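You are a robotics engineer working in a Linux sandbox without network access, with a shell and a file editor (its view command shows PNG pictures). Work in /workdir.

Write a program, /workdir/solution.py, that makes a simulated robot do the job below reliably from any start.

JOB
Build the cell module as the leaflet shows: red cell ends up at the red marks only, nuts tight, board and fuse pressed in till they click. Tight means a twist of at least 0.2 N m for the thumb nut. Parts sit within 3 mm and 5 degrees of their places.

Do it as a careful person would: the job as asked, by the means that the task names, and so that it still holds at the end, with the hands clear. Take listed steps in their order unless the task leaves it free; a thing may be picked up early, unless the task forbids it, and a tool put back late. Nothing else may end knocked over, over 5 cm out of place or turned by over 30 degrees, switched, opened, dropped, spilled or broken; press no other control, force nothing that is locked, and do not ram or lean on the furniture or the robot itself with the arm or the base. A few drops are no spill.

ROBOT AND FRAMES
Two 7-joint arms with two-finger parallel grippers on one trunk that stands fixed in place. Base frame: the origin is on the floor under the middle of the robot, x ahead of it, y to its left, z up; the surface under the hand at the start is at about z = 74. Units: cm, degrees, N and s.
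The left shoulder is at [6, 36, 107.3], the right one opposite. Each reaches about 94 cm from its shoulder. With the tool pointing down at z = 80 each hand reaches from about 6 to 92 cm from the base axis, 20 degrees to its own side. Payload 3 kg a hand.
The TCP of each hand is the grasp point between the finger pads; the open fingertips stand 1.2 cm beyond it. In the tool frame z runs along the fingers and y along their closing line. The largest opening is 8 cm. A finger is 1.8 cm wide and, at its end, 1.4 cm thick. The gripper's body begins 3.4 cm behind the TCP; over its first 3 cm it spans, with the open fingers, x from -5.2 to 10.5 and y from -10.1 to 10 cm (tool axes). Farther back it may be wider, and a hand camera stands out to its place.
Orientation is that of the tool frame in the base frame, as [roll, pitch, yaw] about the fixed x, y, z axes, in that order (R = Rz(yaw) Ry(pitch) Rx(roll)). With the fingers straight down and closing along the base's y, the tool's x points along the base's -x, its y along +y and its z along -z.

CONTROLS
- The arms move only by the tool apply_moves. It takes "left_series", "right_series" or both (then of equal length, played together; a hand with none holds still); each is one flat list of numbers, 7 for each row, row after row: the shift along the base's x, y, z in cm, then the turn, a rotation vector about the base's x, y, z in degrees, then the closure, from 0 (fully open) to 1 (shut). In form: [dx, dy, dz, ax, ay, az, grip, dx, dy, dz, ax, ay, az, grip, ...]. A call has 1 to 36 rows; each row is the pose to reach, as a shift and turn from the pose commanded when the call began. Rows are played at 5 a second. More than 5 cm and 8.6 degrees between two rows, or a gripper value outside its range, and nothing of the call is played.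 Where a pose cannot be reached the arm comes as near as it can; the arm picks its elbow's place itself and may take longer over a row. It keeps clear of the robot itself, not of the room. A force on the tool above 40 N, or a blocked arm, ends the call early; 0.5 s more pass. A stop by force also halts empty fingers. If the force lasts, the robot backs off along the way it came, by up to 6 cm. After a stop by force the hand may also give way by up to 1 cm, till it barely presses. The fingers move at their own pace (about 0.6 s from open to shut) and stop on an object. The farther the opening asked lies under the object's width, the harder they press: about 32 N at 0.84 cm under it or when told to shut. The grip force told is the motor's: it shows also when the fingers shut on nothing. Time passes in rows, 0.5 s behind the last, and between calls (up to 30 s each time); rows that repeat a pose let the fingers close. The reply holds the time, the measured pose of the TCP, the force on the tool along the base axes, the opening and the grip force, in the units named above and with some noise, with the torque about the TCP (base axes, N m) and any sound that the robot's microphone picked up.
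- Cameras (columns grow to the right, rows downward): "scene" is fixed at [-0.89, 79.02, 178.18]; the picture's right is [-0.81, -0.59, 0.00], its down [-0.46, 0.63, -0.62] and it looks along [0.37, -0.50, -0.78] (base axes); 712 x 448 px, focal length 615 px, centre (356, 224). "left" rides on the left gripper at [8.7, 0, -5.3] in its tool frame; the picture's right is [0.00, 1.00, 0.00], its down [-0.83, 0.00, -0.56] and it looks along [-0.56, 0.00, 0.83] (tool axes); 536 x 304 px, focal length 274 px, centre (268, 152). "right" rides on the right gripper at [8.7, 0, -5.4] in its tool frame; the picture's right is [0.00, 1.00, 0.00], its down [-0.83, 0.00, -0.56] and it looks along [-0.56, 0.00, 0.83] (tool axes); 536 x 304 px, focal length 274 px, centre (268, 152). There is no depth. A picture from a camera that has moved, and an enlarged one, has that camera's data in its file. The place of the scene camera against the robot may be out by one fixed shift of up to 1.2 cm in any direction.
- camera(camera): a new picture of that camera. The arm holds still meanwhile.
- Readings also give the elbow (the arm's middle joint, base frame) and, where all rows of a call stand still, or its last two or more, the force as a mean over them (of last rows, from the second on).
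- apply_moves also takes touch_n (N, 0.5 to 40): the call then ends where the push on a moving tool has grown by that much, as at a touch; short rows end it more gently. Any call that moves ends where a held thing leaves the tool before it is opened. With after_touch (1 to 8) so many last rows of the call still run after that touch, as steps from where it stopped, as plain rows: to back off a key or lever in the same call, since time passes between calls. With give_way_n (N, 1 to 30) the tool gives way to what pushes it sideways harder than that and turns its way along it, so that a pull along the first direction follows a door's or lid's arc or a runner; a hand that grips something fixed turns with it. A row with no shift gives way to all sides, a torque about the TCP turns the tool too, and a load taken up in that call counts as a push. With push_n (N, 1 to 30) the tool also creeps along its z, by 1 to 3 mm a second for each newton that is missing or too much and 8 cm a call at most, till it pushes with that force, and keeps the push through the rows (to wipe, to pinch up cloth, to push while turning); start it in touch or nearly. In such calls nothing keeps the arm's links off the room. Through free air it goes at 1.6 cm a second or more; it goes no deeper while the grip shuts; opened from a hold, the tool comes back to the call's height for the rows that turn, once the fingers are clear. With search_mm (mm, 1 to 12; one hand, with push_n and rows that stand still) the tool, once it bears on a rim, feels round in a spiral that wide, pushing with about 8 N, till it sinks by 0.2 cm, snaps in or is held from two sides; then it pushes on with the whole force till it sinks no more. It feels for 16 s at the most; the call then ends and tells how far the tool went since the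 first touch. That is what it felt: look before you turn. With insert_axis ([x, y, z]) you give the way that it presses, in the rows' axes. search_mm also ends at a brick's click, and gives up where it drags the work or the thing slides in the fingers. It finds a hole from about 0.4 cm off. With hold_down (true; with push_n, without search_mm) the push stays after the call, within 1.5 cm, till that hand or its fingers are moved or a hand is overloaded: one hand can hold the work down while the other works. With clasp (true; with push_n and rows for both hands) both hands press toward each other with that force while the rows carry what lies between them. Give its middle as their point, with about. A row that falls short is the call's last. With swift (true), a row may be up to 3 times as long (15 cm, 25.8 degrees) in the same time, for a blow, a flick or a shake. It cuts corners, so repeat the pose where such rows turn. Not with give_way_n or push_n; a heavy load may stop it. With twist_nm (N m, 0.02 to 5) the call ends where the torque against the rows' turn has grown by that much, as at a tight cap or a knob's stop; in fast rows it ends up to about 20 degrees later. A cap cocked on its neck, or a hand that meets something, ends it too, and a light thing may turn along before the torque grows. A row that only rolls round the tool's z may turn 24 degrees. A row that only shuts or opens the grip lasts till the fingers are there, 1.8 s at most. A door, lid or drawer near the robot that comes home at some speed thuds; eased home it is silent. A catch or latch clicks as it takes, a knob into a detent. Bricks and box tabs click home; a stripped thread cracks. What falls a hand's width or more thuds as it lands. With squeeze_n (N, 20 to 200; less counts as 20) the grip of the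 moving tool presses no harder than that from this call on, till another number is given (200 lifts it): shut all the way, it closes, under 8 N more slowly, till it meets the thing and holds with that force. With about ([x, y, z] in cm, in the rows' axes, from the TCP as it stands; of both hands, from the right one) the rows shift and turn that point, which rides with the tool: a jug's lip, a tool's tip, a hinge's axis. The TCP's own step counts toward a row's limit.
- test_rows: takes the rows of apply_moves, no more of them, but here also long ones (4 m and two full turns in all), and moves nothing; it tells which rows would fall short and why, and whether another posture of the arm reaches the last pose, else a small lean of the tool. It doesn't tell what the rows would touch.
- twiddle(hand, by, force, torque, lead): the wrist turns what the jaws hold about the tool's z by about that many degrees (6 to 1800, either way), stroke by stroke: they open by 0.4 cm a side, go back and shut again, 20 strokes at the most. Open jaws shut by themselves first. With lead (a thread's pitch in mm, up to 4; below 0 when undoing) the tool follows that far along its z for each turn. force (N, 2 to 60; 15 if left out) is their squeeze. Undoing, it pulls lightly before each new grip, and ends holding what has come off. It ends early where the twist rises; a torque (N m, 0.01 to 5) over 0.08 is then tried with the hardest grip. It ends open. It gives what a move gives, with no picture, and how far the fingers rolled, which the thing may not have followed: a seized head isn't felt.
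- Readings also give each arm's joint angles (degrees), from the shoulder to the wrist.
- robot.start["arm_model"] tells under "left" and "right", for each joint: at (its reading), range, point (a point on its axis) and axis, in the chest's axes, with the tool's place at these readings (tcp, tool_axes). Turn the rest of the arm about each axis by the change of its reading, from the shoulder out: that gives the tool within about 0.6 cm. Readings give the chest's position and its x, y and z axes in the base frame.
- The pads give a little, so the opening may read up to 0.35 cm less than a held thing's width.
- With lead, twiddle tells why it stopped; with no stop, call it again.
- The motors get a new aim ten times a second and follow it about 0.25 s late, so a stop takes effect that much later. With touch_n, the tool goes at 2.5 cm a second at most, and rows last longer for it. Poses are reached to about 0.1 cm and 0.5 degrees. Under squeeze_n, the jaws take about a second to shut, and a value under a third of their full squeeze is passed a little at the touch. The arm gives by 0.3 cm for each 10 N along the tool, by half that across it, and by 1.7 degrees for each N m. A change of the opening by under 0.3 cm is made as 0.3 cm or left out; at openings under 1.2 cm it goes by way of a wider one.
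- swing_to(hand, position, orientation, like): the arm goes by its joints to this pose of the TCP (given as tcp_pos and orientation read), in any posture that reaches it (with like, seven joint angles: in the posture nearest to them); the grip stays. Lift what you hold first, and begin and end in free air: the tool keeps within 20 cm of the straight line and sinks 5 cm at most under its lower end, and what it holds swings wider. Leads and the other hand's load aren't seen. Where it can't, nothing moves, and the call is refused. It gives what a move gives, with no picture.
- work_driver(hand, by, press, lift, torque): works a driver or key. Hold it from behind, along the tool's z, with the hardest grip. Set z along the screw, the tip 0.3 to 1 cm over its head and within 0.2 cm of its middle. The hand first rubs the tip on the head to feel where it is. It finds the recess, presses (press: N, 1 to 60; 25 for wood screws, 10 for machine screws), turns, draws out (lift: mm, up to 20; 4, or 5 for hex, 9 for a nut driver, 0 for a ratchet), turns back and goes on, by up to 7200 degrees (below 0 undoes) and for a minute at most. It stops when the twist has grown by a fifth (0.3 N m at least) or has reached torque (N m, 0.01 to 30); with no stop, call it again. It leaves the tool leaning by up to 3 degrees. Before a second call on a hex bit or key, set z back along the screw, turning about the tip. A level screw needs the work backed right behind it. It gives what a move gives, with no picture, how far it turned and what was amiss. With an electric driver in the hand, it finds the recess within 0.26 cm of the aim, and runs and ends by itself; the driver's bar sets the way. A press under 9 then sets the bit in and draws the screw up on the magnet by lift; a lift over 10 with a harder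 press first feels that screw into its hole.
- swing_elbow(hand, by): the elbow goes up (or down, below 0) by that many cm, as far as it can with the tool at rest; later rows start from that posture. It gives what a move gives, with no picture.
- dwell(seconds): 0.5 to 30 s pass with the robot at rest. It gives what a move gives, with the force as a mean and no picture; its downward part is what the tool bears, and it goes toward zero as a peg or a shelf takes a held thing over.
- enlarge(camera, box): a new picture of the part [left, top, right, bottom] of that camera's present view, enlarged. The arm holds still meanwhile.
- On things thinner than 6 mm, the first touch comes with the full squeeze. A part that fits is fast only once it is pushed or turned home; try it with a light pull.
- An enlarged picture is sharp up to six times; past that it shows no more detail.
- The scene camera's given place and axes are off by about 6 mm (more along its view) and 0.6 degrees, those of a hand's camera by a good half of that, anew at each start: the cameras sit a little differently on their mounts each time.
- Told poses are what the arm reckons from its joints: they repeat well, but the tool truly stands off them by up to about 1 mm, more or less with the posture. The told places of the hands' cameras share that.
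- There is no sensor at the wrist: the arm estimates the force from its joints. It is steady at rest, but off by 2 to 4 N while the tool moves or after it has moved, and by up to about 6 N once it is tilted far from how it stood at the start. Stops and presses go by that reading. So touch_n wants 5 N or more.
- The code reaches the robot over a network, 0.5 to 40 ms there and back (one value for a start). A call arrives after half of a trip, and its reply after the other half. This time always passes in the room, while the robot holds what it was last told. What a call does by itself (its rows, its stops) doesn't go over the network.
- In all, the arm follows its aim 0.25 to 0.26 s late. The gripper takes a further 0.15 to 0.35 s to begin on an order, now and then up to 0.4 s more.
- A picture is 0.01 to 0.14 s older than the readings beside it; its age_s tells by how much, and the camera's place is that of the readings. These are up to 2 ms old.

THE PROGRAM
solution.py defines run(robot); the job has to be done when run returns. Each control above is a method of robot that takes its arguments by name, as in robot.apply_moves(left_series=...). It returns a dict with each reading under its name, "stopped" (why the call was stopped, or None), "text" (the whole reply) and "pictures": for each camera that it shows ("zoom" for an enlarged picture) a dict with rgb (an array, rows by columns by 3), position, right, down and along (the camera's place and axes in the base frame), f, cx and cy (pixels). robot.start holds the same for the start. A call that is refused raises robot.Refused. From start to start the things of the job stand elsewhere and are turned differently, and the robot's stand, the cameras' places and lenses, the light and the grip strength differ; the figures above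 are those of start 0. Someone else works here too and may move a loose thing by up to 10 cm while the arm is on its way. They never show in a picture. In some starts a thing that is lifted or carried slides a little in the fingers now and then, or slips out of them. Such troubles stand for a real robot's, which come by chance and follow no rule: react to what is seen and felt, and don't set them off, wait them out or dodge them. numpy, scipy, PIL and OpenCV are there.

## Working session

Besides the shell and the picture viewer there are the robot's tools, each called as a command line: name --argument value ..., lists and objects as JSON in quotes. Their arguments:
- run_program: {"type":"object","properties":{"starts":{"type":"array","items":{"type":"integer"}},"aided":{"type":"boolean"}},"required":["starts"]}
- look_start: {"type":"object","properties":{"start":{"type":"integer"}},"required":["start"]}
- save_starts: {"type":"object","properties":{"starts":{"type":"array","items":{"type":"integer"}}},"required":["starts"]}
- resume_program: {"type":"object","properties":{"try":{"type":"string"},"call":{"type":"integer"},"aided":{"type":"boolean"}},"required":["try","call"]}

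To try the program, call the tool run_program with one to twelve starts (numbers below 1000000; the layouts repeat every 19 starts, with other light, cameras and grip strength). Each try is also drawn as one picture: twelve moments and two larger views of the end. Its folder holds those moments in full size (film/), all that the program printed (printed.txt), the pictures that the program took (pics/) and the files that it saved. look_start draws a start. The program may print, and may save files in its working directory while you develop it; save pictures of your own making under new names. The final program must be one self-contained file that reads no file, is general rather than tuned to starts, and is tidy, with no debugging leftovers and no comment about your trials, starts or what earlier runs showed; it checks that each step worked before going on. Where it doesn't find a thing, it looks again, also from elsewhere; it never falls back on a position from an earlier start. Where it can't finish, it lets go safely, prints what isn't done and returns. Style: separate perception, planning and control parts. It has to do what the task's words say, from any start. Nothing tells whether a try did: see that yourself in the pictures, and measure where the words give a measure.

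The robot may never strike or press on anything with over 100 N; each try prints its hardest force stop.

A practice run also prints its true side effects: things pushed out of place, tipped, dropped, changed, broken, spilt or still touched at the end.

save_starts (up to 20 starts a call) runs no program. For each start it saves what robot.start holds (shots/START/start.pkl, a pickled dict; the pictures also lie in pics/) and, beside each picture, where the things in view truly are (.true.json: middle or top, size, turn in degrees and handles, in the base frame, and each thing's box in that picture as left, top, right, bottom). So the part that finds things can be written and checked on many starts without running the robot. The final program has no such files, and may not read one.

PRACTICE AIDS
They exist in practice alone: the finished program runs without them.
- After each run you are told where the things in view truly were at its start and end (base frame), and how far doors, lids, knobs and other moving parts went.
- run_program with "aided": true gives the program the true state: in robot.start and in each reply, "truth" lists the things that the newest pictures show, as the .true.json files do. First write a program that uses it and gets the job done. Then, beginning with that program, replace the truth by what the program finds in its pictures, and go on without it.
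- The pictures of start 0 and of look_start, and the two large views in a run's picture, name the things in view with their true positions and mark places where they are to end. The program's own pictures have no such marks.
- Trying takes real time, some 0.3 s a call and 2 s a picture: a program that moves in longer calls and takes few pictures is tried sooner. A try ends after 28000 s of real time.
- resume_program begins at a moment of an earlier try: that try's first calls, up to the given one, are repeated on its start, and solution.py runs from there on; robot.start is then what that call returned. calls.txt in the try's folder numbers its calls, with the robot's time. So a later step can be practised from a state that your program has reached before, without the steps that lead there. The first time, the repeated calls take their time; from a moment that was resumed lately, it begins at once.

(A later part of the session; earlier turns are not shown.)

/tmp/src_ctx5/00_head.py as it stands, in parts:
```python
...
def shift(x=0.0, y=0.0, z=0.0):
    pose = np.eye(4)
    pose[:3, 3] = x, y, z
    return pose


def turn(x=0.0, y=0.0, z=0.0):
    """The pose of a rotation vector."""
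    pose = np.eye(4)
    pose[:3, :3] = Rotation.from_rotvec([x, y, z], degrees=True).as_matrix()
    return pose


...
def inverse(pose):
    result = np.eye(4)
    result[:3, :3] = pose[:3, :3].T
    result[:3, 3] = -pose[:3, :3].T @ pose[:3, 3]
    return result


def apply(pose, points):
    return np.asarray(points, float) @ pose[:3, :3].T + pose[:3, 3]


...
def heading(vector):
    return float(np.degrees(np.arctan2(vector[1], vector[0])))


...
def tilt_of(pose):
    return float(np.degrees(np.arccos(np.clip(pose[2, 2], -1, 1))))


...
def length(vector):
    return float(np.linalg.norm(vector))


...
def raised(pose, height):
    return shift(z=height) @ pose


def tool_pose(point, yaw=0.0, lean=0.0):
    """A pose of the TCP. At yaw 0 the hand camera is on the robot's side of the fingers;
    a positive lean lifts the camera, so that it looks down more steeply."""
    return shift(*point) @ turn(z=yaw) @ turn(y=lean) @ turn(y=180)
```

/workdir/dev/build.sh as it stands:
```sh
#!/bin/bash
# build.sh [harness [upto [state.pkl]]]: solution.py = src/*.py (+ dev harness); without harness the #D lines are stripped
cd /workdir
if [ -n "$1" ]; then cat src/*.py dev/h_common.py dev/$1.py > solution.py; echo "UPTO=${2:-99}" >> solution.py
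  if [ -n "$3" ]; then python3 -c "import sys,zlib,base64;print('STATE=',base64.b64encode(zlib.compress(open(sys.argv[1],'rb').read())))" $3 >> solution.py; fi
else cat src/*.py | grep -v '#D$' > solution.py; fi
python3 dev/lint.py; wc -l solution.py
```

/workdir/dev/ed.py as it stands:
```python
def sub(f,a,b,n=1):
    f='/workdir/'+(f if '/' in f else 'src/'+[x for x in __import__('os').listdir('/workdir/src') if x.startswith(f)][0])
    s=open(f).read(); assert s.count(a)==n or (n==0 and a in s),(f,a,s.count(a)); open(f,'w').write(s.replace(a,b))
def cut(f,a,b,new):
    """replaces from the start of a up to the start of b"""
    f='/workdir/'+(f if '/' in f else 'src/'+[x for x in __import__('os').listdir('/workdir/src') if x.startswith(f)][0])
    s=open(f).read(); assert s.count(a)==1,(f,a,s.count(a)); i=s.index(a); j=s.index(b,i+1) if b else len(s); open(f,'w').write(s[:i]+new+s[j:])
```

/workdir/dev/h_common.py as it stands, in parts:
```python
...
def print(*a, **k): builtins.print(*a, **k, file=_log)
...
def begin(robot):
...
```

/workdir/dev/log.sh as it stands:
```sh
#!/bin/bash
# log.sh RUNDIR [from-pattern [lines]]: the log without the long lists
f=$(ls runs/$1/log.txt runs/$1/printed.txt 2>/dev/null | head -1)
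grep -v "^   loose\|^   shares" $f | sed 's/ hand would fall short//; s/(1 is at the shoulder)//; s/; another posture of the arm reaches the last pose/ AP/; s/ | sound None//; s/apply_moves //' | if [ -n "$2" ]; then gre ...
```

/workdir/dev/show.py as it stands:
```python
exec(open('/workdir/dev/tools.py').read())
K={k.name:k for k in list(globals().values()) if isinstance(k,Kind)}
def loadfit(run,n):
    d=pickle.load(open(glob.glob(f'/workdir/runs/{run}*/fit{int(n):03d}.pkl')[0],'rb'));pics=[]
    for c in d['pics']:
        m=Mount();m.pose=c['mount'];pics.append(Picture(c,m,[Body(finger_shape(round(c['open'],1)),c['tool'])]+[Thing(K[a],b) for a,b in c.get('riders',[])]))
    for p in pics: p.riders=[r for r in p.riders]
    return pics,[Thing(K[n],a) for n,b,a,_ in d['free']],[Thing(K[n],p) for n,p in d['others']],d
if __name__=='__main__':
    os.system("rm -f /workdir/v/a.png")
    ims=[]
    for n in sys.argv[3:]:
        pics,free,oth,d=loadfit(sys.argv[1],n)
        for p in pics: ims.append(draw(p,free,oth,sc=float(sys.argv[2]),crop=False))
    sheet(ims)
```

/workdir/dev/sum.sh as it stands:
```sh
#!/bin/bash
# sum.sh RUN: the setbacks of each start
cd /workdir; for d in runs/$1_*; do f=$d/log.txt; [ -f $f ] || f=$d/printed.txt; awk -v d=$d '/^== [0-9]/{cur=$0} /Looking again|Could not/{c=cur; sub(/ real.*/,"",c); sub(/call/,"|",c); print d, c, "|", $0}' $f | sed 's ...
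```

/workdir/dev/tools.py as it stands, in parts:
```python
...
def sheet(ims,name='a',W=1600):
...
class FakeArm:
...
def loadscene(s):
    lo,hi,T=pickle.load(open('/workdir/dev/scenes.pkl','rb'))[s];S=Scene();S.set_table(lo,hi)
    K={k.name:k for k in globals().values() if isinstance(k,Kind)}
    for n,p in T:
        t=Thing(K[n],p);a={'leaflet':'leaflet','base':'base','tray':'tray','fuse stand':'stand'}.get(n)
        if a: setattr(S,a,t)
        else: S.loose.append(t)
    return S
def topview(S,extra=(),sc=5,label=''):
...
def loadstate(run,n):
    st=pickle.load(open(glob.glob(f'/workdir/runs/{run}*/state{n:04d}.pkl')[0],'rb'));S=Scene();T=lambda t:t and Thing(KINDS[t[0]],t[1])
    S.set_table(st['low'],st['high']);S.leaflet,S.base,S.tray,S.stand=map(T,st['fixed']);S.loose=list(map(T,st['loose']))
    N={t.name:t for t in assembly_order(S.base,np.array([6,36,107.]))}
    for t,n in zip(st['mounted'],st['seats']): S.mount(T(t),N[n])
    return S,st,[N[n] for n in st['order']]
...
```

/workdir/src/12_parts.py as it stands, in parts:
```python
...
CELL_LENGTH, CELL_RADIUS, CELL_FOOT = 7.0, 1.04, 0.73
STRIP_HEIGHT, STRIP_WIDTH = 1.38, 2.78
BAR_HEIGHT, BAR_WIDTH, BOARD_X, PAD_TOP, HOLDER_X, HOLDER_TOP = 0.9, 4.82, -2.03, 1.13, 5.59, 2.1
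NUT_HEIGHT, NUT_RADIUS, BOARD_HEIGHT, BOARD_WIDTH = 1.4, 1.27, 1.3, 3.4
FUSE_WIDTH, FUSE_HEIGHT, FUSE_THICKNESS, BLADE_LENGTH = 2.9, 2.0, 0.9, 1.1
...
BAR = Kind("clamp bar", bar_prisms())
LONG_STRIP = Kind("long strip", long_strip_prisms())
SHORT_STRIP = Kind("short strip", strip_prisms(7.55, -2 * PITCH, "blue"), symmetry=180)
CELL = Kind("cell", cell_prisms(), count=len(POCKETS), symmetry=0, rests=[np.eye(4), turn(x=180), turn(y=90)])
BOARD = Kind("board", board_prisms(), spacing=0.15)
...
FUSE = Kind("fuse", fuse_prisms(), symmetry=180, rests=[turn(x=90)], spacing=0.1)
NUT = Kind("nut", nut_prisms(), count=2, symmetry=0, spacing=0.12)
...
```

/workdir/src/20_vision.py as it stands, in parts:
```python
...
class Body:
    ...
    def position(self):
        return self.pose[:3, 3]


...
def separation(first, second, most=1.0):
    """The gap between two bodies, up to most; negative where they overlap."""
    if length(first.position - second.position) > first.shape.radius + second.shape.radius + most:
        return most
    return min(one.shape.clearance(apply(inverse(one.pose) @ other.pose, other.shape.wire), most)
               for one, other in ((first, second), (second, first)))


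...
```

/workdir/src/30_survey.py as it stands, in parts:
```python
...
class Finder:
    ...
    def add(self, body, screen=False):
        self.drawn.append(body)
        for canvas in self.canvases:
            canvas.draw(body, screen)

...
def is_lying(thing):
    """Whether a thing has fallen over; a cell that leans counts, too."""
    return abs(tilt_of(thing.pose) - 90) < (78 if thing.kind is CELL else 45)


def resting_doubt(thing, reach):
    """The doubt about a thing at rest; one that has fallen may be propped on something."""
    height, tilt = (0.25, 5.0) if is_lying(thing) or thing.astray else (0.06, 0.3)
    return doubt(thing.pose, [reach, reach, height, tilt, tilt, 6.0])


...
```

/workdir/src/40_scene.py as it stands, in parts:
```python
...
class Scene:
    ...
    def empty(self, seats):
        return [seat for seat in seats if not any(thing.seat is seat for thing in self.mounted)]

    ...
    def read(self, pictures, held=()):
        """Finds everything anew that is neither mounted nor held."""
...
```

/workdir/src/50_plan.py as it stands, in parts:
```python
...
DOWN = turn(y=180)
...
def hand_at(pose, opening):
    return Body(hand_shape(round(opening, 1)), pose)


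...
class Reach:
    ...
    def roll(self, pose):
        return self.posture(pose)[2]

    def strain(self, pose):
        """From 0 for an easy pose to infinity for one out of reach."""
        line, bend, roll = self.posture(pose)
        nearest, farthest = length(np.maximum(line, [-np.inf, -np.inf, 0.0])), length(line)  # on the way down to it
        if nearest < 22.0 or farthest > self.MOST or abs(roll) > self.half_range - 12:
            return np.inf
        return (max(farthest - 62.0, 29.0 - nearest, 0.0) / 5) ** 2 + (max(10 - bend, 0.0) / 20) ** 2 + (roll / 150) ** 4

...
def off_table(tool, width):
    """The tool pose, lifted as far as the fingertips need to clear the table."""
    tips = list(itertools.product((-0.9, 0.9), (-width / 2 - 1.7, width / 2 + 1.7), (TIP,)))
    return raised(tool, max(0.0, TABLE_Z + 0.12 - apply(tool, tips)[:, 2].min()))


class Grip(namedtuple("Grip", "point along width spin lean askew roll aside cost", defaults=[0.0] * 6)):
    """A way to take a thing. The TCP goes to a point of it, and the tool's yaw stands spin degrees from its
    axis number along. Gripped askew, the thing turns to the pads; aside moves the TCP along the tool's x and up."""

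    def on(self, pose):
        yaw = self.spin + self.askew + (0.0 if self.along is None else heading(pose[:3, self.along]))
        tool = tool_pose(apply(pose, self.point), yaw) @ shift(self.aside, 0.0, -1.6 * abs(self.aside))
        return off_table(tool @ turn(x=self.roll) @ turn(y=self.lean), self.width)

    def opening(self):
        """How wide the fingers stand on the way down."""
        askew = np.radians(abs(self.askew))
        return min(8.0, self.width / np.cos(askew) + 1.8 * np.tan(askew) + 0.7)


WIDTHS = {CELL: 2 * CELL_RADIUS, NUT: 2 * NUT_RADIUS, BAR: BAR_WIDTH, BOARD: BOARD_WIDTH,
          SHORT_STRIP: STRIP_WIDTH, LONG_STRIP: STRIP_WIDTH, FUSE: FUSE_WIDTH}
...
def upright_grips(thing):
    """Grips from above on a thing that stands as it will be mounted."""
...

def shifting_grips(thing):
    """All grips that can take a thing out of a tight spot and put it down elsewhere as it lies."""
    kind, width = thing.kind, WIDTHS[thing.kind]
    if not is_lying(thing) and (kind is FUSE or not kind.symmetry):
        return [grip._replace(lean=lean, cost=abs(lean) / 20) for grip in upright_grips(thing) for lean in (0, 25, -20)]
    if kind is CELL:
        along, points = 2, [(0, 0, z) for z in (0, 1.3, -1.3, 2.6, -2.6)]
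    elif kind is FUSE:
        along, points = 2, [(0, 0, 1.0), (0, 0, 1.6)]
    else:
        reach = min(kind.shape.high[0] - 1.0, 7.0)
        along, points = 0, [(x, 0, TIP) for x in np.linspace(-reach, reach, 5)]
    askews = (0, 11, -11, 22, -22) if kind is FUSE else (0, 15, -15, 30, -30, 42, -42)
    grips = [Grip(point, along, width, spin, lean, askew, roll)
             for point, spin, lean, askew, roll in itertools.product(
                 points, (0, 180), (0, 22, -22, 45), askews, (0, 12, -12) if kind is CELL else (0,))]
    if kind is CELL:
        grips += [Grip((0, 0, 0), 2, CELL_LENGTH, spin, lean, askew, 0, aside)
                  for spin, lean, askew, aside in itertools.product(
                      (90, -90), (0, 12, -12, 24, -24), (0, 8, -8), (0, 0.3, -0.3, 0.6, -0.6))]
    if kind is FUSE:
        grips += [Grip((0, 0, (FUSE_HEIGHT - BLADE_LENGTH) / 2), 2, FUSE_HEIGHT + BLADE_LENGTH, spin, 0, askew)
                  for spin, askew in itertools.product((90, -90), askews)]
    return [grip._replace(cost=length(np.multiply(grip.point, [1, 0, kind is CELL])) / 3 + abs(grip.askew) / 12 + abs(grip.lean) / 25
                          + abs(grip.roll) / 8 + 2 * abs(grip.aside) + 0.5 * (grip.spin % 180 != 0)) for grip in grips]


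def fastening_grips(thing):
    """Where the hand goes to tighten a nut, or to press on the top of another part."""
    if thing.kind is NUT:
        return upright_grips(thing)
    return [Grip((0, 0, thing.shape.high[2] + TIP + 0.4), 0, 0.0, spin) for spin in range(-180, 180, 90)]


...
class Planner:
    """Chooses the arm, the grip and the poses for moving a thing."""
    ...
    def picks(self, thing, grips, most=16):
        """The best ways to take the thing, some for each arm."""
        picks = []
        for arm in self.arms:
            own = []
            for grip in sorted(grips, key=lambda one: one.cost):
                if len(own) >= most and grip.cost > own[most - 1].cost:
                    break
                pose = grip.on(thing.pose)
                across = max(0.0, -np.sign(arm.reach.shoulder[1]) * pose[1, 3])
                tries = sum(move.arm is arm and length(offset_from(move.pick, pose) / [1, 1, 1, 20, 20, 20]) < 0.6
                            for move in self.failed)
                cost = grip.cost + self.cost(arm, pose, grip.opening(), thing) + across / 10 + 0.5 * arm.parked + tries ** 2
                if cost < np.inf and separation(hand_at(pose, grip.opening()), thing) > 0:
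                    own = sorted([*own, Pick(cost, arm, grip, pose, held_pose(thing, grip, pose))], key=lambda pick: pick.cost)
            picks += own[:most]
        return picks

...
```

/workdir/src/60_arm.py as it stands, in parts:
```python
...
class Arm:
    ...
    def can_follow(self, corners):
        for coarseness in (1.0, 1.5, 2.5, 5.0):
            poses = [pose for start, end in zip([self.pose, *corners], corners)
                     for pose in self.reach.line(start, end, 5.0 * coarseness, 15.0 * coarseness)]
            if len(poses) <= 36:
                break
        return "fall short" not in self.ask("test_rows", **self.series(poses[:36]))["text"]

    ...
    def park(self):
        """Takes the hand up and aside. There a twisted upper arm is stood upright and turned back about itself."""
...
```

```bash
cd /workdir; dev/sum.sh 048; W=190 dev/log.sh 048_start21 "== 14" 70 | grep -v "call .* STOP"; grep -h "push_n" runs/048*/log.txt | cut -c1-120 | head -20; grep -B3 -A3 "40 N\|force on the tool" runs/048_start35/log.txt | cut -c1-200 | head -20
```

```text
21 == 14 orange strip | 499 | the long strip, which slipped out of the fingers. 
21 == 14 orange strip | 558 | the long strip in the fingers. x7
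33 == 7 cell 6 of the short row | 225 | the cell, which slipped out of the fingers. 
33 == 17 second nut | 562 | the nut, which slipped out of the fingers. 
35 == 7 cell 6 of the short row | 225 | the cell, which slipped out of the fingers. 
35 == 18 board | 726 | strange 2.8 a thing that was moved. 
38 == 11 cell 2 of the short row | 321 | the cell, which slipped out of the fingers. 
38 == 11 cell 2 of the short row | 360 | a view of the cell. 
38 == 11 cell 2 of the short row | 488 | strange 2.1 a thing that was moved. 
38 == 16 first nut | 740 | the nut, which slipped out of the fingers. 
38 == 18 board | 966 | strange 2.1 a thing that was moved. 
39 == 5 cell 6 of the long row | 177 | the cell, which slipped out of the fingers. 
== 14  orange strip call 479 real 490
  strange 0.0  [80]  look long strip 1 share 0.86 [-0.05  0.01  0.  ] [ 38.8  -32.68  73.96] 0
  gripped right 2.71 [0.  0.  1.2] (0, 2.78, 0, 22, 0, 0, 0.0, 0.88) [ 0.07  0.09 -0.03]
  [81]  hold 0.97 [-0.06 -0.01  0.04] [ 0.17 -1.41 -0.38]
  strange 1.6  put down False 0.021280715532114414
== 14  orange strip call 499 real 513
  strange 0.0  [82]  look long strip 1 share 0.94 [ 0.04  0.01 -0.03] [ 41.04 -26.99  73.97] 0
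  gripped right 2.66 [7.7 0.  1.9] (0, 2.78, 180, 0.0, 0.0, 0.0, 0.0, 1.925) [ 0.02  0.01 -0.03]
Looking again for the long strip, which slipped out of the fingers.
== recover 1 call 514
== 14  orange strip call 539 real 554
  strange 0.0  [83]  look long strip 1 share 0.59 [-0.11  0.02  0.04] [ 44.42 -29.08  73.94] 0
  gripped right 2.68 [0.  0.  1.2] (0, 2.78, 0, 0, 0, 0, 0.0, 0.0) [-0.   -0.01  0.04]
  [84]  hold 0.47 [-0.    0.01  0.17] [ 0.   -0.15  0.03]
  [85]  [86]  [87]  [88]  [89]  [90]  [91]  hold 0.48 [-0.21  0.01  0.25] [-0.01  0.6   0.02]
  strange 0.0  put down False -0.10934523587413025
== 14  orange strip call 558 real 575
  strange 0.0  [92]  look long strip 1 share 0.62 [-0.08  0.13 -0.06] [ 40.92 -32.87  73.94] 0
  gripped right 2.66 [7.7 0.  1.9] (0, 2.78, 180, 0.0, 0.0, 0.0, 0.0, 1.925) [-0.   -0.02  0.01]
  [93]  place base 2 0.77 [ 0.   -0.05  0.07  0.   -0.01 -0.11]
  [94]  hold 0.37 [-0.02 -0.02  0.01] [ 0.06 -0.07 -0.03]
  [95]  [96]  [97]  [98]  [99]  [100]  [101]  hold 0.33 [ 0.   -0.01  0.04] [-0.01  0.15  0.04]
Looking again for the long strip in the fingers.
== recover 2 call 580
   unwind right [-49.0, -0.1, 32.0, 112.1, 0.0, 67.8, -17.0]
== 14  orange strip call 606 real 635
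  [102]  hold 0.33 [-0.03 -0.03  0.03] [-0.01 -0.03  0.06]
  [103]  [104]  [105]  [106]  [107]  [108]  [109]  hold 0.44 [-0.24  0.01  0.17] [-0.03 -0.34 -0.02]
  strange 0.0  put down False -0.0882306272309279
== 14  orange strip call 616 real 648
  strange 0.0  [110]  look long strip 1 share 0.63 [ 0.15 -0.11 -0.05] [ 41.15 -27.11  73.95] 0
  gripped right 2.66 [7.7 0.  1.9] (0, 2.78, 180, 0.0, 0.0, 0.0, 0.0, 1.925) [ 0.03 -0.02  0.01]
  [111]  place base 2 0.79 [ 0.01 -0.06  0.05  0.   -0.01 -0.05]
  [112]  hold 0.38 [ 0.02 -0.02  0.09] [-0.   -0.    0.01]
  [113]  [114]  [115]  [116]  [117]  [118]  [119]  hold 0.37 [ 0.01 -0.02  0.08] [ 0.02 -0.01 -0.01]
Looking again for the long strip in the fingers.
== recover 3 call 637
== 14  orange strip call 664 real 692
  [120]  hold 0.40 [-0.05 -0.    0.06] [-0.02 -0.49  0.02]
  [121]  [122]  [123]  [124]  [125]  [126]  [127]  hold 0.39 [-0.26 -0.   -0.53] [-0.02 -0.    0.01]
  put down True 0.0197004607661313
== 14  orange strip call 673 real 706
  strange 0.0  [128]  look long strip 2 share 0.59 [ 0.01  0.06 -0.19] [ 41.01 -26.94  73.81] 1
  gripped right 2.68 [7.7 0.  1.9] (0, 2.78, 180, 0.0, 0.0, 0.0, 0.0, 1.925) [0.01 0.01 0.01]
  [129]  place base 2 0.80 [ 0.01 -0.01  0.05 -0.   -0.01 -0.09]
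  [130]  hold 0.32 [-0.04 -0.01 -0.08] [-0.   -0.23  0.01]
  [131]  [132]  [133]  [134]  [135]  [136]  [137]  hold 0.31 [-0.75  0.   -0.24] [ 0.03  0.02 -0.03]
Looking again for the long strip in the fingers.
== recover 4 call 697
== 14  orange strip call 722 real 752
  [138]  hold 0.44 [-0.07  0.   -0.1 ] [ 0.01 -0.42 -0.01]
  [139]  [140]  [141]  [142]  [143]  [144]  [145]  hold 0.39 [-0.06 -0.   -0.11] [-0.   -0.35  0.  ]
  put down False -0.04764427531993931
== 14  orange strip call 731 real 766
  strange 0.0  [146]  look long strip 2 share 0.55 [ 0.1   0.05 -0.15] [ 41.1  -26.95  73.85] 3
  gripped right 2.68 [7.7 0.  1.9] (0, 2.78, 180, 0.0, 0.0, 0.0, 0.0, 1.925) [-0.06  0.    0.  ]
  [147]  place base 2 0.81 [-0.04  0.03  0.01 -0.   -0.01 -0.06]
  [148]  hold 0.46 [-0.03 -0.01 -0.08] [ 0.07 -0.18 -0.06]
  [149]  [150]  [151]  [152]  [153]  [154]  [155]  hold 0.32 [-0.74 -0.   -0.22] [-0.01  0.04  0.01]
Looking again for the long strip in the fingers.
== recover 5 call 755
== 14  orange strip call 780 real 808
  [156]  hold 0.38 [-0.04 -0.02 -0.04] [0.01 0.04 0.04]
  [157]  [158]  [159]  [160]  [161]  [162]  [163]  hold 0.37 [-1.01 -0.01 -0.01] [-0.01  0.04  0.03]
  put down False -0.07193968820374153
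== 14  orange strip call 789 real 821
  strange 0.0  [164]  look long strip 2 share 0.55 [-0.02  0.03 -0.13] [ 40.98 -26.97  73.87] 1
  gripped right 2.68 [7.7 0.  1.9] (0, 2.78, 180, 0.0, 0.0, 0.0, 0.0, 1.925) [-0.05 -0.02  0.04]
  [165]  place base 2 0.79 [ 0.02 -0.04  0.04  0.   -0.01 -0.01]
   wring 80 {'push_n': 15.0} 23.7 2.46 False [-0.8, 1.2, 14.8] 0.0
   wring 80 {'push_n': 15.0} 24.4 2.46 False [1.2, -3.1, 14.7] -0.020000000000010232
   wring 80 {'push_n': 15.0} 24.1 2.51 False [-9.2, -3.8, 15.6] -0.15000000000000568
   wring 80 {'push_n': 15.0} 28.5 2.5 False [-11.9, -1.5, 14.0] -0.10999999999999943
   wring 80 {'push_n': 15.0} 28.2 2.47 False [-12.6, -4.9, 14.8] -0.1700000000000017
   wring 80 {'push_n': 15.0} 27.8 2.47 False [-7.8, -0.4, 15.4] -0.030000000000001137
   wring 80 {'push_n': 15.0} 26.0 2.5 False [-1.6, -0.3, 13.7] 0.0
   wring 80 {'push_n': 15.0} 26.0 2.47 False [-8.2, -0.3, 16.2] -0.09000000000000341
   wring 80 {'push_n': 15.0} 26.0 2.52 False [-5.9, -4.3, 15.7] -0.18000000000000682
  gripped right 2.98 [0.  0.  0.4] (2, 3.1, 90, 0, 0, 0.0, 0.0, 0.5) [-0.02 -0.02 -0.04]
  [102]  hold 0.88 [0.02 0.01 0.02] [ 0.19 -1.61 -0.17]
  strange 1.9  put down False -0.04980409886645987
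   call 807 apply_moves STOP stopped in row 1 (right hand): the force on the tool passed its limit at 40 N (the readings are from after the stop); the commanded pose is now the measured one | sound No
== 19  fuse call 808 real 911
  strange 1.3  [103]  look fuse 3 share 0.85 [-0.03  0.05  0.  ] [ 60.97 -37.95  74.43] 90
  gripped right 2.81 [0.  0.  1.8] (2, 2.9, 0, 50, 0.0, 0.0, 0.0, 0.0) [-0.03  0.01 -0.05]
```

```bash
cd /workdir; python3 dev/show.py 048_start21 1 82 83 92 94 110 112
```

```text
(no output)
```

View /workdir/v/a.png

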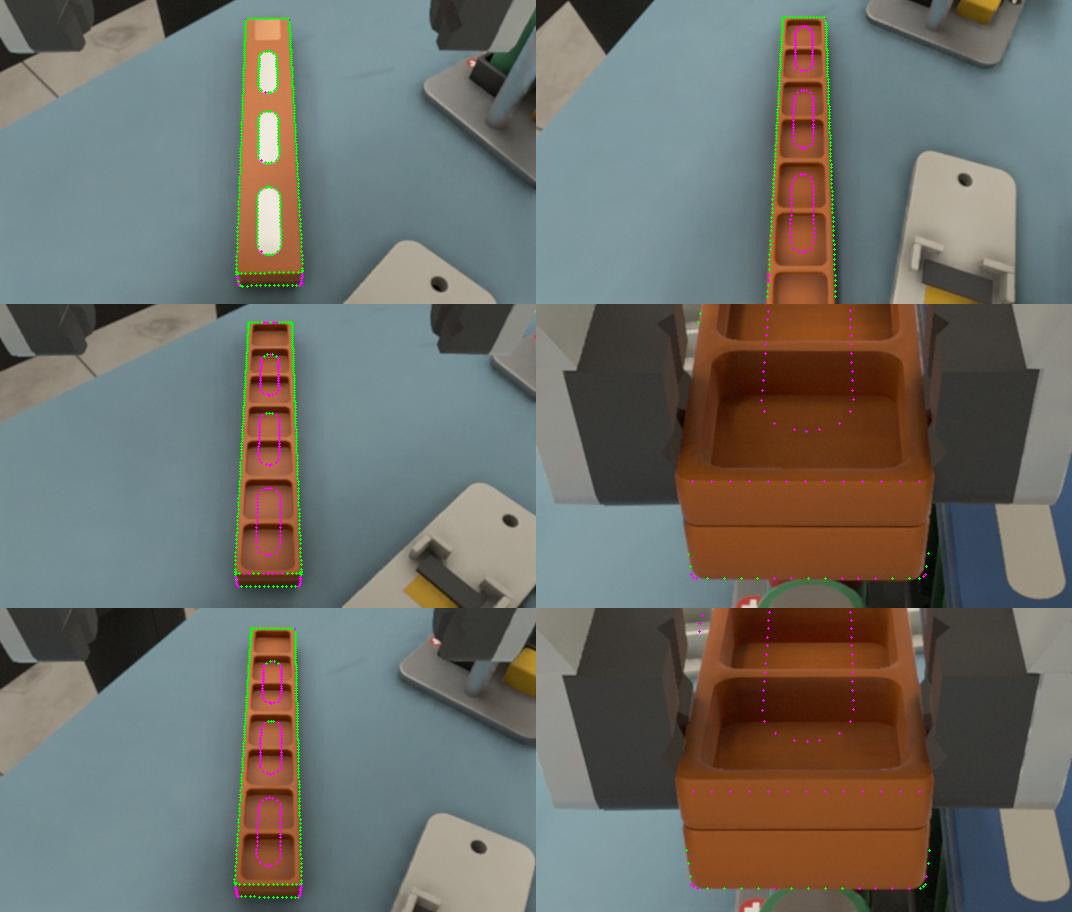

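```bash
cd /workdir; cat src/10_shapes.py | sed -n 1,134p
```

```text
# ======================================================================================
# Part models
# ======================================================================================

# Colour in even light, and how far its log brightness and its hue may stray.
PAINTS = {
    "table": ((102, 135, 162), 0.55, 0.11), "plate": ((95, 95, 100), 0.45, 0.11),
    "black": ((52, 53, 55), 0.45, 0.12), "wall": ((50, 51, 54), 0.45, 0.14), "hole": ((35, 36, 38), 0.50, 0.20),
    "red": ((172, 52, 52), 0.50, 0.32), "green": ((66, 130, 88), 0.50, 0.19), "pcb": ((35, 80, 52), 0.50, 0.20),
    "silver": ((175, 173, 171), 0.55, 0.14), "steel": ((125, 130, 136), 0.70, 0.14), "fins": ((89, 90, 93), 0.45, 0.11),
    "yellow": ((198, 150, 40), 0.50, 0.32), "brass": ((168, 124, 36), 0.60, 0.32),
    "orange": ((205, 105, 56), 0.40, 0.20), "copper": ((200, 118, 72), 0.50, 0.22), "blue": ((56, 94, 160), 0.40, 0.15),
    "white": ((192, 189, 185), 0.30, 0.10), "tray": ((130, 128, 126), 0.40, 0.10), "rim": ((140, 139, 137), 0.50, 0.10),
    "paper": ((205, 200, 194), 0.45, 0.12), "unknown": ((100, 100, 100), 9.0, 9.0),
}
PAINT_INDEX = {name: index for index, name in enumerate(PAINTS)}
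PAINT_RGB = np.array([paint[0] for paint in PAINTS.values()], float)
PAINT_SPREAD = np.array([(brightness, hue, hue) for _, brightness, hue in PAINTS.values()], np.float32)
VAGUE = np.isin(list(PAINTS), ["wall", "steel", "rim", "unknown"])  # only strong hues show an edge beside these
FILM = 0.004

Prism = namedtuple("Prism", "outline low high paint pose sharp", defaults=[True])


def box(x0, x1, y0, y1, low, high, paint, corner=0.0, pose=None):
    """A block; its upright edges may be rounded."""
    corners = [(x1, y1), (x0, y1), (x0, y0), (x1, y0)]
    outline = corners
    if corner:
        outline = []
        for quarter, (x, y) in enumerate(corners):
            angles = np.radians(90 * quarter + np.linspace(0, 90, 4))
            middle = np.array([x, y]) - corner * np.sign([np.cos(angles[1]), np.sin(angles[1])])
            outline += list(middle + corner * np.column_stack([np.cos(angles), np.sin(angles)]))
    return Prism(np.array(outline, float), low, high, paint, np.eye(4) if pose is None else pose)


def disc(x, y, radius, low, high, paint):
    sides = 24 if radius > 0.8 else 16
    angles = np.arange(sides) * 2 * np.pi / sides
    radius = radius * 3 / (1 + 2 * np.cos(np.pi / sides))
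    return Prism(np.column_stack([x + radius * np.cos(angles), y + radius * np.sin(angles)]), low, high, paint, np.eye(4))


def blunt(*prisms):
    """Prisms that hide what lies behind them, but whose own edges are too faint to fit to."""
    return [prism._replace(sharp=False) for prism in prisms]


def strung(start, end, spacing):
    count = max(1, round(length(end - start) / spacing))
    return start + (end - start) * (np.arange(count)[:, None] + 0.5) / count


class Shape:
    """A rigid union of convex prisms, with points sampled along its edges."""

    def __init__(self, prisms, spacing=0.25):
        self.prisms = prisms
        self.paint = np.array([PAINT_INDEX[prism.paint] for prism in prisms])
        self.solid = np.array([prism.high - prism.low > 0.05 for prism in prisms])
        most = max(len(prism.outline) for prism in prisms) + 2
        self.normals = np.zeros((len(prisms), most, 3))
        self.offsets = np.full((len(prisms), most), 1e6)
        corners, edges, wire = [], [], []
        for index, prism in enumerate(prisms):
            count = len(prism.outline)
            low, high = (apply(prism.pose, np.column_stack([prism.outline, np.full(count, z)]))
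                         for z in (prism.low, prism.high))
            up = prism.pose[:3, 2]
            sides = unit(np.cross(np.roll(low, -1, 0) - low, up))
            self.normals[index, :count + 2] = np.vstack([sides, up, -up])
            self.offsets[index, :count + 2] = np.append((sides * low).sum(1), [up @ high[0], -up @ low[0]])
            corners.append(np.vstack([low, high]))
            own = [(high[i - 1], high[i], up, sides[i - 1], False) for i in range(count)]
            if self.solid[index]:
                own += [(low[i - 1], low[i], -up, sides[i - 1], False) for i in range(count)]
                own += [(low[i], high[i], sides[i - 1], sides[i], True) for i in range(count)]
                wire += [corners[-1]] + [strung(start, end, 0.7) for start, end, *_ in own]
            if prism.sharp and not VAGUE[self.paint[index]]:
                edges += own
        self.wire = np.vstack(wire)
        self.low, self.high = self.wire.min(0), self.wire.max(0)
        self.bounds = np.array(list(itertools.product(*zip(self.low, self.high))))
        self.radius = np.linalg.norm(self.wire, axis=1).max()
        self.centres = np.array([(c.min(0) + c.max(0)) / 2 for c in corners])
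        self.radii = np.array([np.linalg.norm(c - m, axis=1).max() for c, m in zip(corners, self.centres)])
        self.edges = edges
        samples = [(point, unit(end - start), *faces) for start, end, *faces in edges
                   for point in strung(start, end, spacing)]
        if samples:
            self.points, self.tangents, self.face_a, self.face_b, self.upright = map(np.array, zip(*samples))

    def cast(self, origin, rays):
        """For unit rays from one origin: distance to the first hit, its paint and its normal."""
        depth, paint, normal = np.full(len(rays), np.inf), np.zeros(len(rays), int), np.zeros((len(rays), 3))
        towards = self.centres - origin
        along = rays @ towards.T
        ray, prism = np.nonzero((towards ** 2).sum(1) - along ** 2 < self.radii ** 2)
        if not len(ray):
            return depth, paint, normal
        slope = np.einsum("pkj,pj->pk", self.normals[prism], rays[ray])
        reach = (self.offsets - self.normals @ origin)[prism] / np.where(np.abs(slope) < 1e-9, 1e-9, slope)
        entries = np.where(slope <= -1e-9, reach, -np.inf)
        enter, leave = entries.max(1), np.where(slope > -1e-9, reach, np.inf).min(1)
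        hits = np.nonzero((enter < leave) & (enter > 0))[0]
        hits = hits[np.argsort(-enter[hits])]
        depth[ray[hits]] = enter[hits]
        paint[ray[hits]] = self.paint[prism[hits]]
        normal[ray[hits]] = self.normals[prism[hits], entries[hits].argmax(1)]
        return depth, paint, normal

    def skin(self):
        """Some hundred points spread evenly over the outside, with their paints and normals."""
        random, found = np.random.default_rng(0), []
        middle, size = (self.low + self.high) / 2, length(self.high - self.low) / 2
        for eye in middle + 20 * size * unit(random.normal(size=(100, 3))):
            rays = unit(middle + random.uniform(-size, size, (100, 3)) - eye)
            depth, paint, normal = self.cast(eye, rays)
            hit = np.isfinite(depth)
            found.append((eye + depth[hit, None] * rays[hit], paint[hit], normal[hit]))
        points, paints, normals = (np.concatenate(column) for column in zip(*found))
        chosen = random.permutation(len(points))[:240]
        return points[chosen], paints[chosen], normals[chosen]

    def clearance(self, points, most):
        """A lower bound of the nearest point's distance from the shape, up to most; negative inside it."""
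        points = points[((points > self.low - most) & (points < self.high + most)).all(1)]
        near = np.linalg.norm(points[:, None] - self.centres, axis=2) < self.radii + most
        point, prism = np.nonzero(near & self.solid)
        heights = np.einsum("pkj,pj->pk", self.normals[prism], points[point]) - self.offsets[prism]
        return heights.max(1).min(initial=most)
```

```bash
cd /workdir; cat > /tmp/e4.py <<'EOF'
import sys;sys.path.insert(0,'/workdir/dev')
from ed import *
cut('50','class Grip(','    def opening(self)','''class Grip(namedtuple("Grip", "point along width spin lean askew roll aside back cost", defaults=[0.0] * 7)):
    """A way to take a thing. The TCP goes to a point of it, and the tool's yaw stands spin degrees from its
    axis number along. Gripped askew, the thing turns to the pads. aside and back move the TCP off the point."""

    def on(self, pose):
        yaw = self.spin + self.askew + (0.0 if self.along is None else heading(pose[:3, self.along]))
        tool = tool_pose(apply(pose, self.point), yaw) @ turn(x=self.roll) @ turn(y=self.lean)
        return off_table(tool @ shift(self.aside, 0.0, -self.back), self.width)

    def suits(self, thing):
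        """Whether the fingers pass the thing on their way down, and their pads then cover the point."""
        pose = self.on(thing.pose)
        return (np.abs(apply(inverse(pose) @ thing.pose, self.point)).max() < 0.95
                and all(separation(hand_at(raised(pose, height), self.opening()), thing) > 0 for height in (0.0, 0.6, 1.2)))

''')
cut('50','def shifting_grips(','def fastening_grips','''# The ways to pinch each kind: the axis along which the fingers close (None: across a round part),
# the width there, the middle of the points that can be taken, and how far they reach from it.
PINCHES = {CELL: [(None, WIDTHS[CELL], (0, 0, 0), (0, 0, 3.2)), (2, CELL_LENGTH, (0, 0, 0), (0, 0, 0))],
           NUT: [(None, WIDTHS[NUT], (0, 0, 0.9), (0, 0, 0.3)), (2, NUT_HEIGHT, (0, 0, 0.7), (0, 0, 0))],
           FUSE: [(0, FUSE_WIDTH, (0, 0, 1.0), (0, 0, 0.7)), (1, FUSE_THICKNESS, (0, 0, 1.0), (1.1, 0, 0.7)),
                  (2, FUSE_HEIGHT + BLADE_LENGTH, (0, 0, 0.45), (0, 0, 0))],
           BAR: [(1, BAR_WIDTH, (0, 0, 0.5), (9, 0, 0))],
           BOARD: [(1, BOARD_WIDTH, (0, 0, 0.65), (3, 0, 0)), (2, BOARD_HEIGHT, (0.5, 0, 0.65), (2, 1.2, 0))],
           **{kind: [(1, STRIP_WIDTH, (0, 0, 0.7), (7, 0, 0)), (2, STRIP_HEIGHT, (0, 0, 0.7), (7, 0.9, 0))]
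              for kind in (SHORT_STRIP, LONG_STRIP)}}


def shifting_grips(thing, count=1500):
    """Grips of all sorts that can take a thing out of a tight spot, drawn at random round the plain ones."""
    random, grips = np.random.default_rng(0), []
    if is_upright(thing):
        grips = [grip._replace(lean=lean, cost=grip.cost + abs(lean) / 20) for grip in upright_grips(thing) for lean in (0, 25, -20)]
    for axis, width, middle, reach in PINCHES[thing.kind]:
        if axis is not None and abs(thing.pose[2, axis]) > 0.6:
            continue
        along, spins = (axis, (90, -90)) if axis is not None else (2, (0, 180)) if is_lying(thing) else (None, range(0, 360, 10))
        most = [*reach, 55, 42 if axis is None or reach[0] > 1.5 else 20, 25, 0.65, 0.85]
        for size in np.linspace(0, 1, count) ** 0.4:
            *away, lean, askew, roll, aside, back = most * np.clip(random.normal(0, 0.7 * size, 8) * (random.random(8) < size), -1, 1)
            cost = (0.3 + length((thing.pose[:3, :3] @ away)[:2]) / 3 + abs(lean) / 25 + abs(askew) / 12 + abs(roll) / 8
                    + 2 * (abs(aside) + abs(back)) + 0.5 * (axis == 2))
            grips += [Grip(np.add(middle, away), along, width, random.choice(spins), lean, askew, roll, aside, abs(back), cost)]
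    return grips


''')
sub('50','''                if cost < np.inf and separation(hand_at(pose, grip.opening()), thing) > 0:''','''                if cost < np.inf and grip.suits(thing):''')
sub('30','''def resting_doubt(''','''def is_upright(thing):
    """Whether a thing stands as it will be mounted; a cell may do so on either end."""
    return not is_lying(thing) and (thing.kind is CELL or tilt_of(thing.pose) < 25)


def resting_doubt(''')
EOF
python3 /tmp/e4.py
cat > dev/t_stuck.py <<'EOF'
exec(open('/workdir/dev/tools.py').read())
ims=[]
CASES=[('036_start11',477),('047_start28',519),('047_start33',864),('047_start33',993),('047_start31',960)]
for run,n in CASES:
    S,st,seats=loadstate(run,n);arms=[FakeArm(s) for s in('left','right')]
    seat=S.empty(seats)[0];T=[t for t in S.loose if t.kind is seat.kind]
    print(run,seat.name,[(t.position.round(1),round(tilt_of(t.pose))) for t in T]);t0=time.time()
    P=Planner(S,arms,[]);ex=[]
    for t in T:
        p=sorted(P.picks(t,shifting_grips(t)),key=lambda p:p.cost)
        print('  ',len(p),[(round(q.cost,1),q.arm.side,np.round(q.grip.point,1),np.round(np.array(q.grip[2:9],float),1)) for q in p[:2]],'%.1fs'%(time.time()-t0))
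        ex+=[hand_at(q.pose,q.grip.opening()) for q in p[:1]]
    ims.append(topview(S,ex,sc=7,label=run))
sheet(ims)
EOF
python3 dev/t_stuck.py
```

```text
036_start11 cell 1 of the short row [(array([65.8,  0.6, 75. ]), 89)]
   0 [] 3.7s
047_start28 cell 2 of the short row [(array([46.2, 31.9, 77.5]), 0), (array([66.2, -4.8, 77.1]), 109)]
   32 [(np.float64(0.0), 'left', array([0. , 0. , 3.4]), array([  2.1, -45. ,   0. ,   0. ,   0. ,   0. ,   0. ])), (np.float64(0.0), 'left', array([0. , 0. , 3.4]), array([  2.1, -60. ,   0. ,   0. ,   0. ,   0. ,   0. ]))] 0.8s
   32 [(np.float64(2.0), 'right', array([0., 0., 0.]), array([  2.1, 180. ,   2.1,   0. ,   0. ,   0. ,   0. ])), (np.float64(2.1), 'right', array([0., 0., 0.]), array([  2.1, 180. ,   2.5,   5.3,   0.2,  -0. ,   0.1]))] 3.0s
047_start33 fuse [(array([ 46.7, -12.6,  83.9]), 72)]
   19 [(np.float64(3.7), 'right', array([0., 0., 1.]), array([  2.9,  90. ,   0. , -13. ,   0. ,   0. ,   0.8])), (np.float64(4.0), 'right', array([0., 0., 1.]), array([ 2.9, 90. , -0. ,  3.8, -0. ,  0.4,  0.7]))] 4.7s
047_start33 fuse [(array([ 46.7, -12.6,  83.9]), 72)]
   23 [(np.float64(3.3), 'right', array([0. , 0. , 0.8]), array([ 2.9, 90. , -0. ,  0. , -0. ,  0. ,  0.6])), (np.float64(3.6), 'right', array([0., 0., 1.]), array([  2.9,  90. ,   0. , -13. ,   0. ,   0. ,   0.8]))] 4.8s
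047_start31 fuse [(array([ 85.2, -47.6,  74.2]), 82)]
   0 [] 1.2s
```

View /workdir/v/a.png

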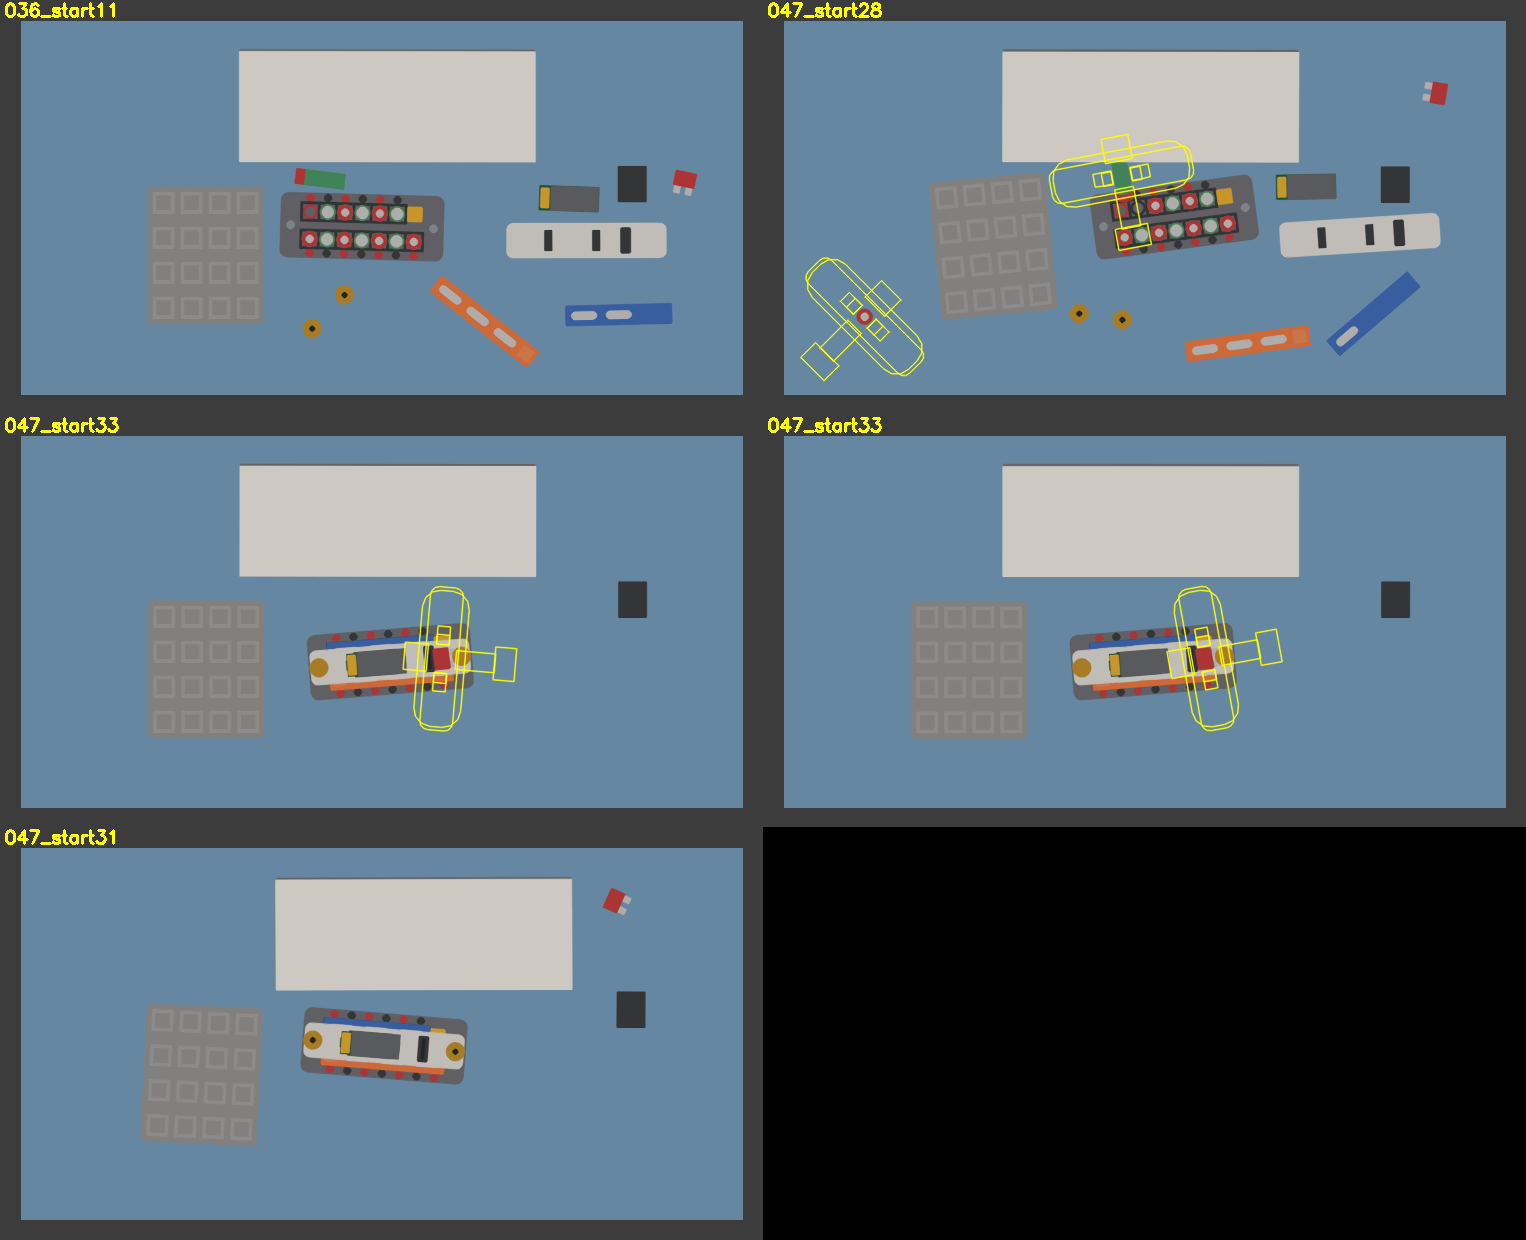

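```bash
cd /workdir; cat > dev/h3.py <<'EOF'
def run(robot):
    robot,job,done=begin(robot);print=builtins.print
    for a in job.arms: a.park()
    for a in job.arms:
        s=np.sign(a.reach.shoulder[1])
        for x,z,th in ((45,101,90),(55,101,90),(38,101,90),(45,101,45)):
            out=''
            for spin in range(-180,180,30):
                p=shift(x,0,z)@turn(x=-s*th)@turn(z=spin)@DOWN
                st=a.reach.strain(p);ok=a.can_follow([p@shift(z=-12),p])
                out+=' %d:%s%.1f/%.0f'%(spin,'+' if ok else '-',st,a.reach.roll(p))
            print(a.side,x,z,th,out)
EOF
dev/build.sh h3
```

```text
2314 solution.py
```

run_program --starts '[1]' --aided true

```text
start 1: the program ran to its end; ended at 10 s after 100 calls; force stops 0; side effects: none; picture: runs/049_start1/film.png
truly, at the start (base frame, cm): battery base middle [54.0, 0.0, 79.4], turned 91.0 degrees; battery cell middle [57.5, 29.0, 77.9], turned 90.0 degrees; battery cell middle [47.5, 25.0, 77.9], turned 137.0 degrees; battery cell middle [62.5, 25.0, 77.9], turned -176.0 degrees; battery cell middle [52.5, 29.0, 77.9], turned -129.0 degrees; battery cell middle [59.1, 43.3, 77.5], turned -158.0 degrees; battery cell middle [57.5, 21.0, 77.9], turned -35.0 degrees; battery cell middle [52.5, 21.0, 77.9], turned 12.0 degrees; battery cell middle [53.5, 43.3, 77.5], turned -65.0 degrees; battery cell middle [47.5, 21.0, 77.9], turned 106.0 degrees; battery cell middle [75.6, 25.3, 77.5], turned 111.0 degrees; battery cell middle [52.5, 25.0, 77.9], turned -160.0 degrees; battery cell middle [39.1, 20.3, 77.5], turned 106.0 degrees; battery cell middle [57.5, 33.0, 77.9], turned -66.0 degrees; long contact strip middle [42.2, -10.5, 74.7], turned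 -109.0 degrees; short contact strip middle [48.1, -30.3, 74.7], turned 67.0 degrees
truly, at the end (base frame, cm): battery base middle [54.0, 0.0, 79.4], turned 91.0 degrees; battery cell middle [57.5, 29.0, 77.9], turned 90.0 degrees; battery cell middle [47.5, 25.0, 77.9], turned 137.0 degrees; battery cell middle [62.5, 25.0, 77.9], turned -176.0 degrees; battery cell middle [52.5, 29.0, 77.9], turned -129.0 degrees; battery cell middle [59.1, 43.3, 77.5], turned -158.0 degrees; battery cell middle [57.5, 21.0, 77.9], turned -35.0 degrees; battery cell middle [52.5, 21.0, 77.9], turned 12.0 degrees; battery cell middle [53.5, 43.3, 77.5], turned -65.0 degrees; battery cell middle [47.5, 21.0, 77.9], turned 106.0 degrees; battery cell middle [75.6, 25.3, 77.5], turned 111.0 degrees; battery cell middle [52.5, 25.0, 77.9], turned -160.0 degrees; battery cell middle [39.1, 20.3, 77.5], turned 106.0 degrees; battery cell middle [57.5, 33.0, 77.9], turned -66.0 degrees; long contact strip middle [42.2, -10.5, 74.7], turned -109.0 degrees; short contact strip middle [48.1, -30.3, 74.7], turned 67.0 degrees
left 45 101 90  -180:+inf/171 -150:+inf/-159 -120:+17.5/-129 -90:+17.2/-99 -60:+17.0/-69 -30:+17.0/-39 0:+17.0/-9 30:+17.0/21 60:+17.0/51 90:+17.1/81 120:+17.3/111 150:+17.8/141
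left 55 101 90  -180:-inf/178 -150:+15.2/-152 -120:+14.5/-122 -90:+14.2/-92 -60:+14.1/-62 -30:+14.1/-32 0:+14.1/-2 30:+14.1/28 60:+14.1/58 90:+14.2/88 120:+14.5/118 150:+15.1/148
left 38 101 90  -180:+inf/167 -150:+inf/-163 -120:+19.3/-133 -90:+18.9/-103 -60:+18.7/-73 -30:+18.7/-43 0:+18.7/-13 30:+18.7/17 60:+18.7/47 90:+18.8/77 120:+18.9/107 150:+19.4/137
left 45 101 45  -180:+0.8/-142 -150:+0.3/-112 -120:+0.1/-82 -90:+0.0/-52 -60:+0.0/-22 -30:+0.0/8 0:+0.0/38 30:+0.0/68 60:+0.2/98 90:+0.5/128 120:+inf/158 150:+inf/-172
right 45 101 90  -180:+inf/-171 -150:+17.8/-141 -120:+17.3/-111 -90:+17.1/-81 -60:+17.0/-51 -30:+17.0/-21 0:+17.0/9 30:+17.0/39 60:+17.0/69 90:+17.2/99 120:+17.5/129 150:+inf/159
right 55 101 90  -180:-inf/-178 -150:+15.1/-148 -120:+14.5/-118 -90:+14.2/-88 -60:+14.1/-58 -30:+14.1/-28 0:+14.1/2 30:+14.1/32 60:+14.1/62 90:+14.2/92 120:+14.5/122 150:+15.2/152
right 38 101 90  -180:+inf/-167 -150:+19.4/-137 -120:+18.9/-107 -90:+18.8/-77 -60:+18.7/-47 -30:+18.7/-17 0:+18.7/13 30:+18.7/43 60:+18.7/73 90:+18.9/103 120:+19.3/133 150:+inf/163
right 45 101 45  -180:+0.8/142 -150:+inf/172 -120:+inf/-158 -90:+0.5/-128 -60:+0.2/-98 -30:+0.0/-68 0:+0.0/-38 30:+0.0/-8 60:+0.0/22 90:+0.0/52 120:+0.1/82 150:+0.3/112
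```

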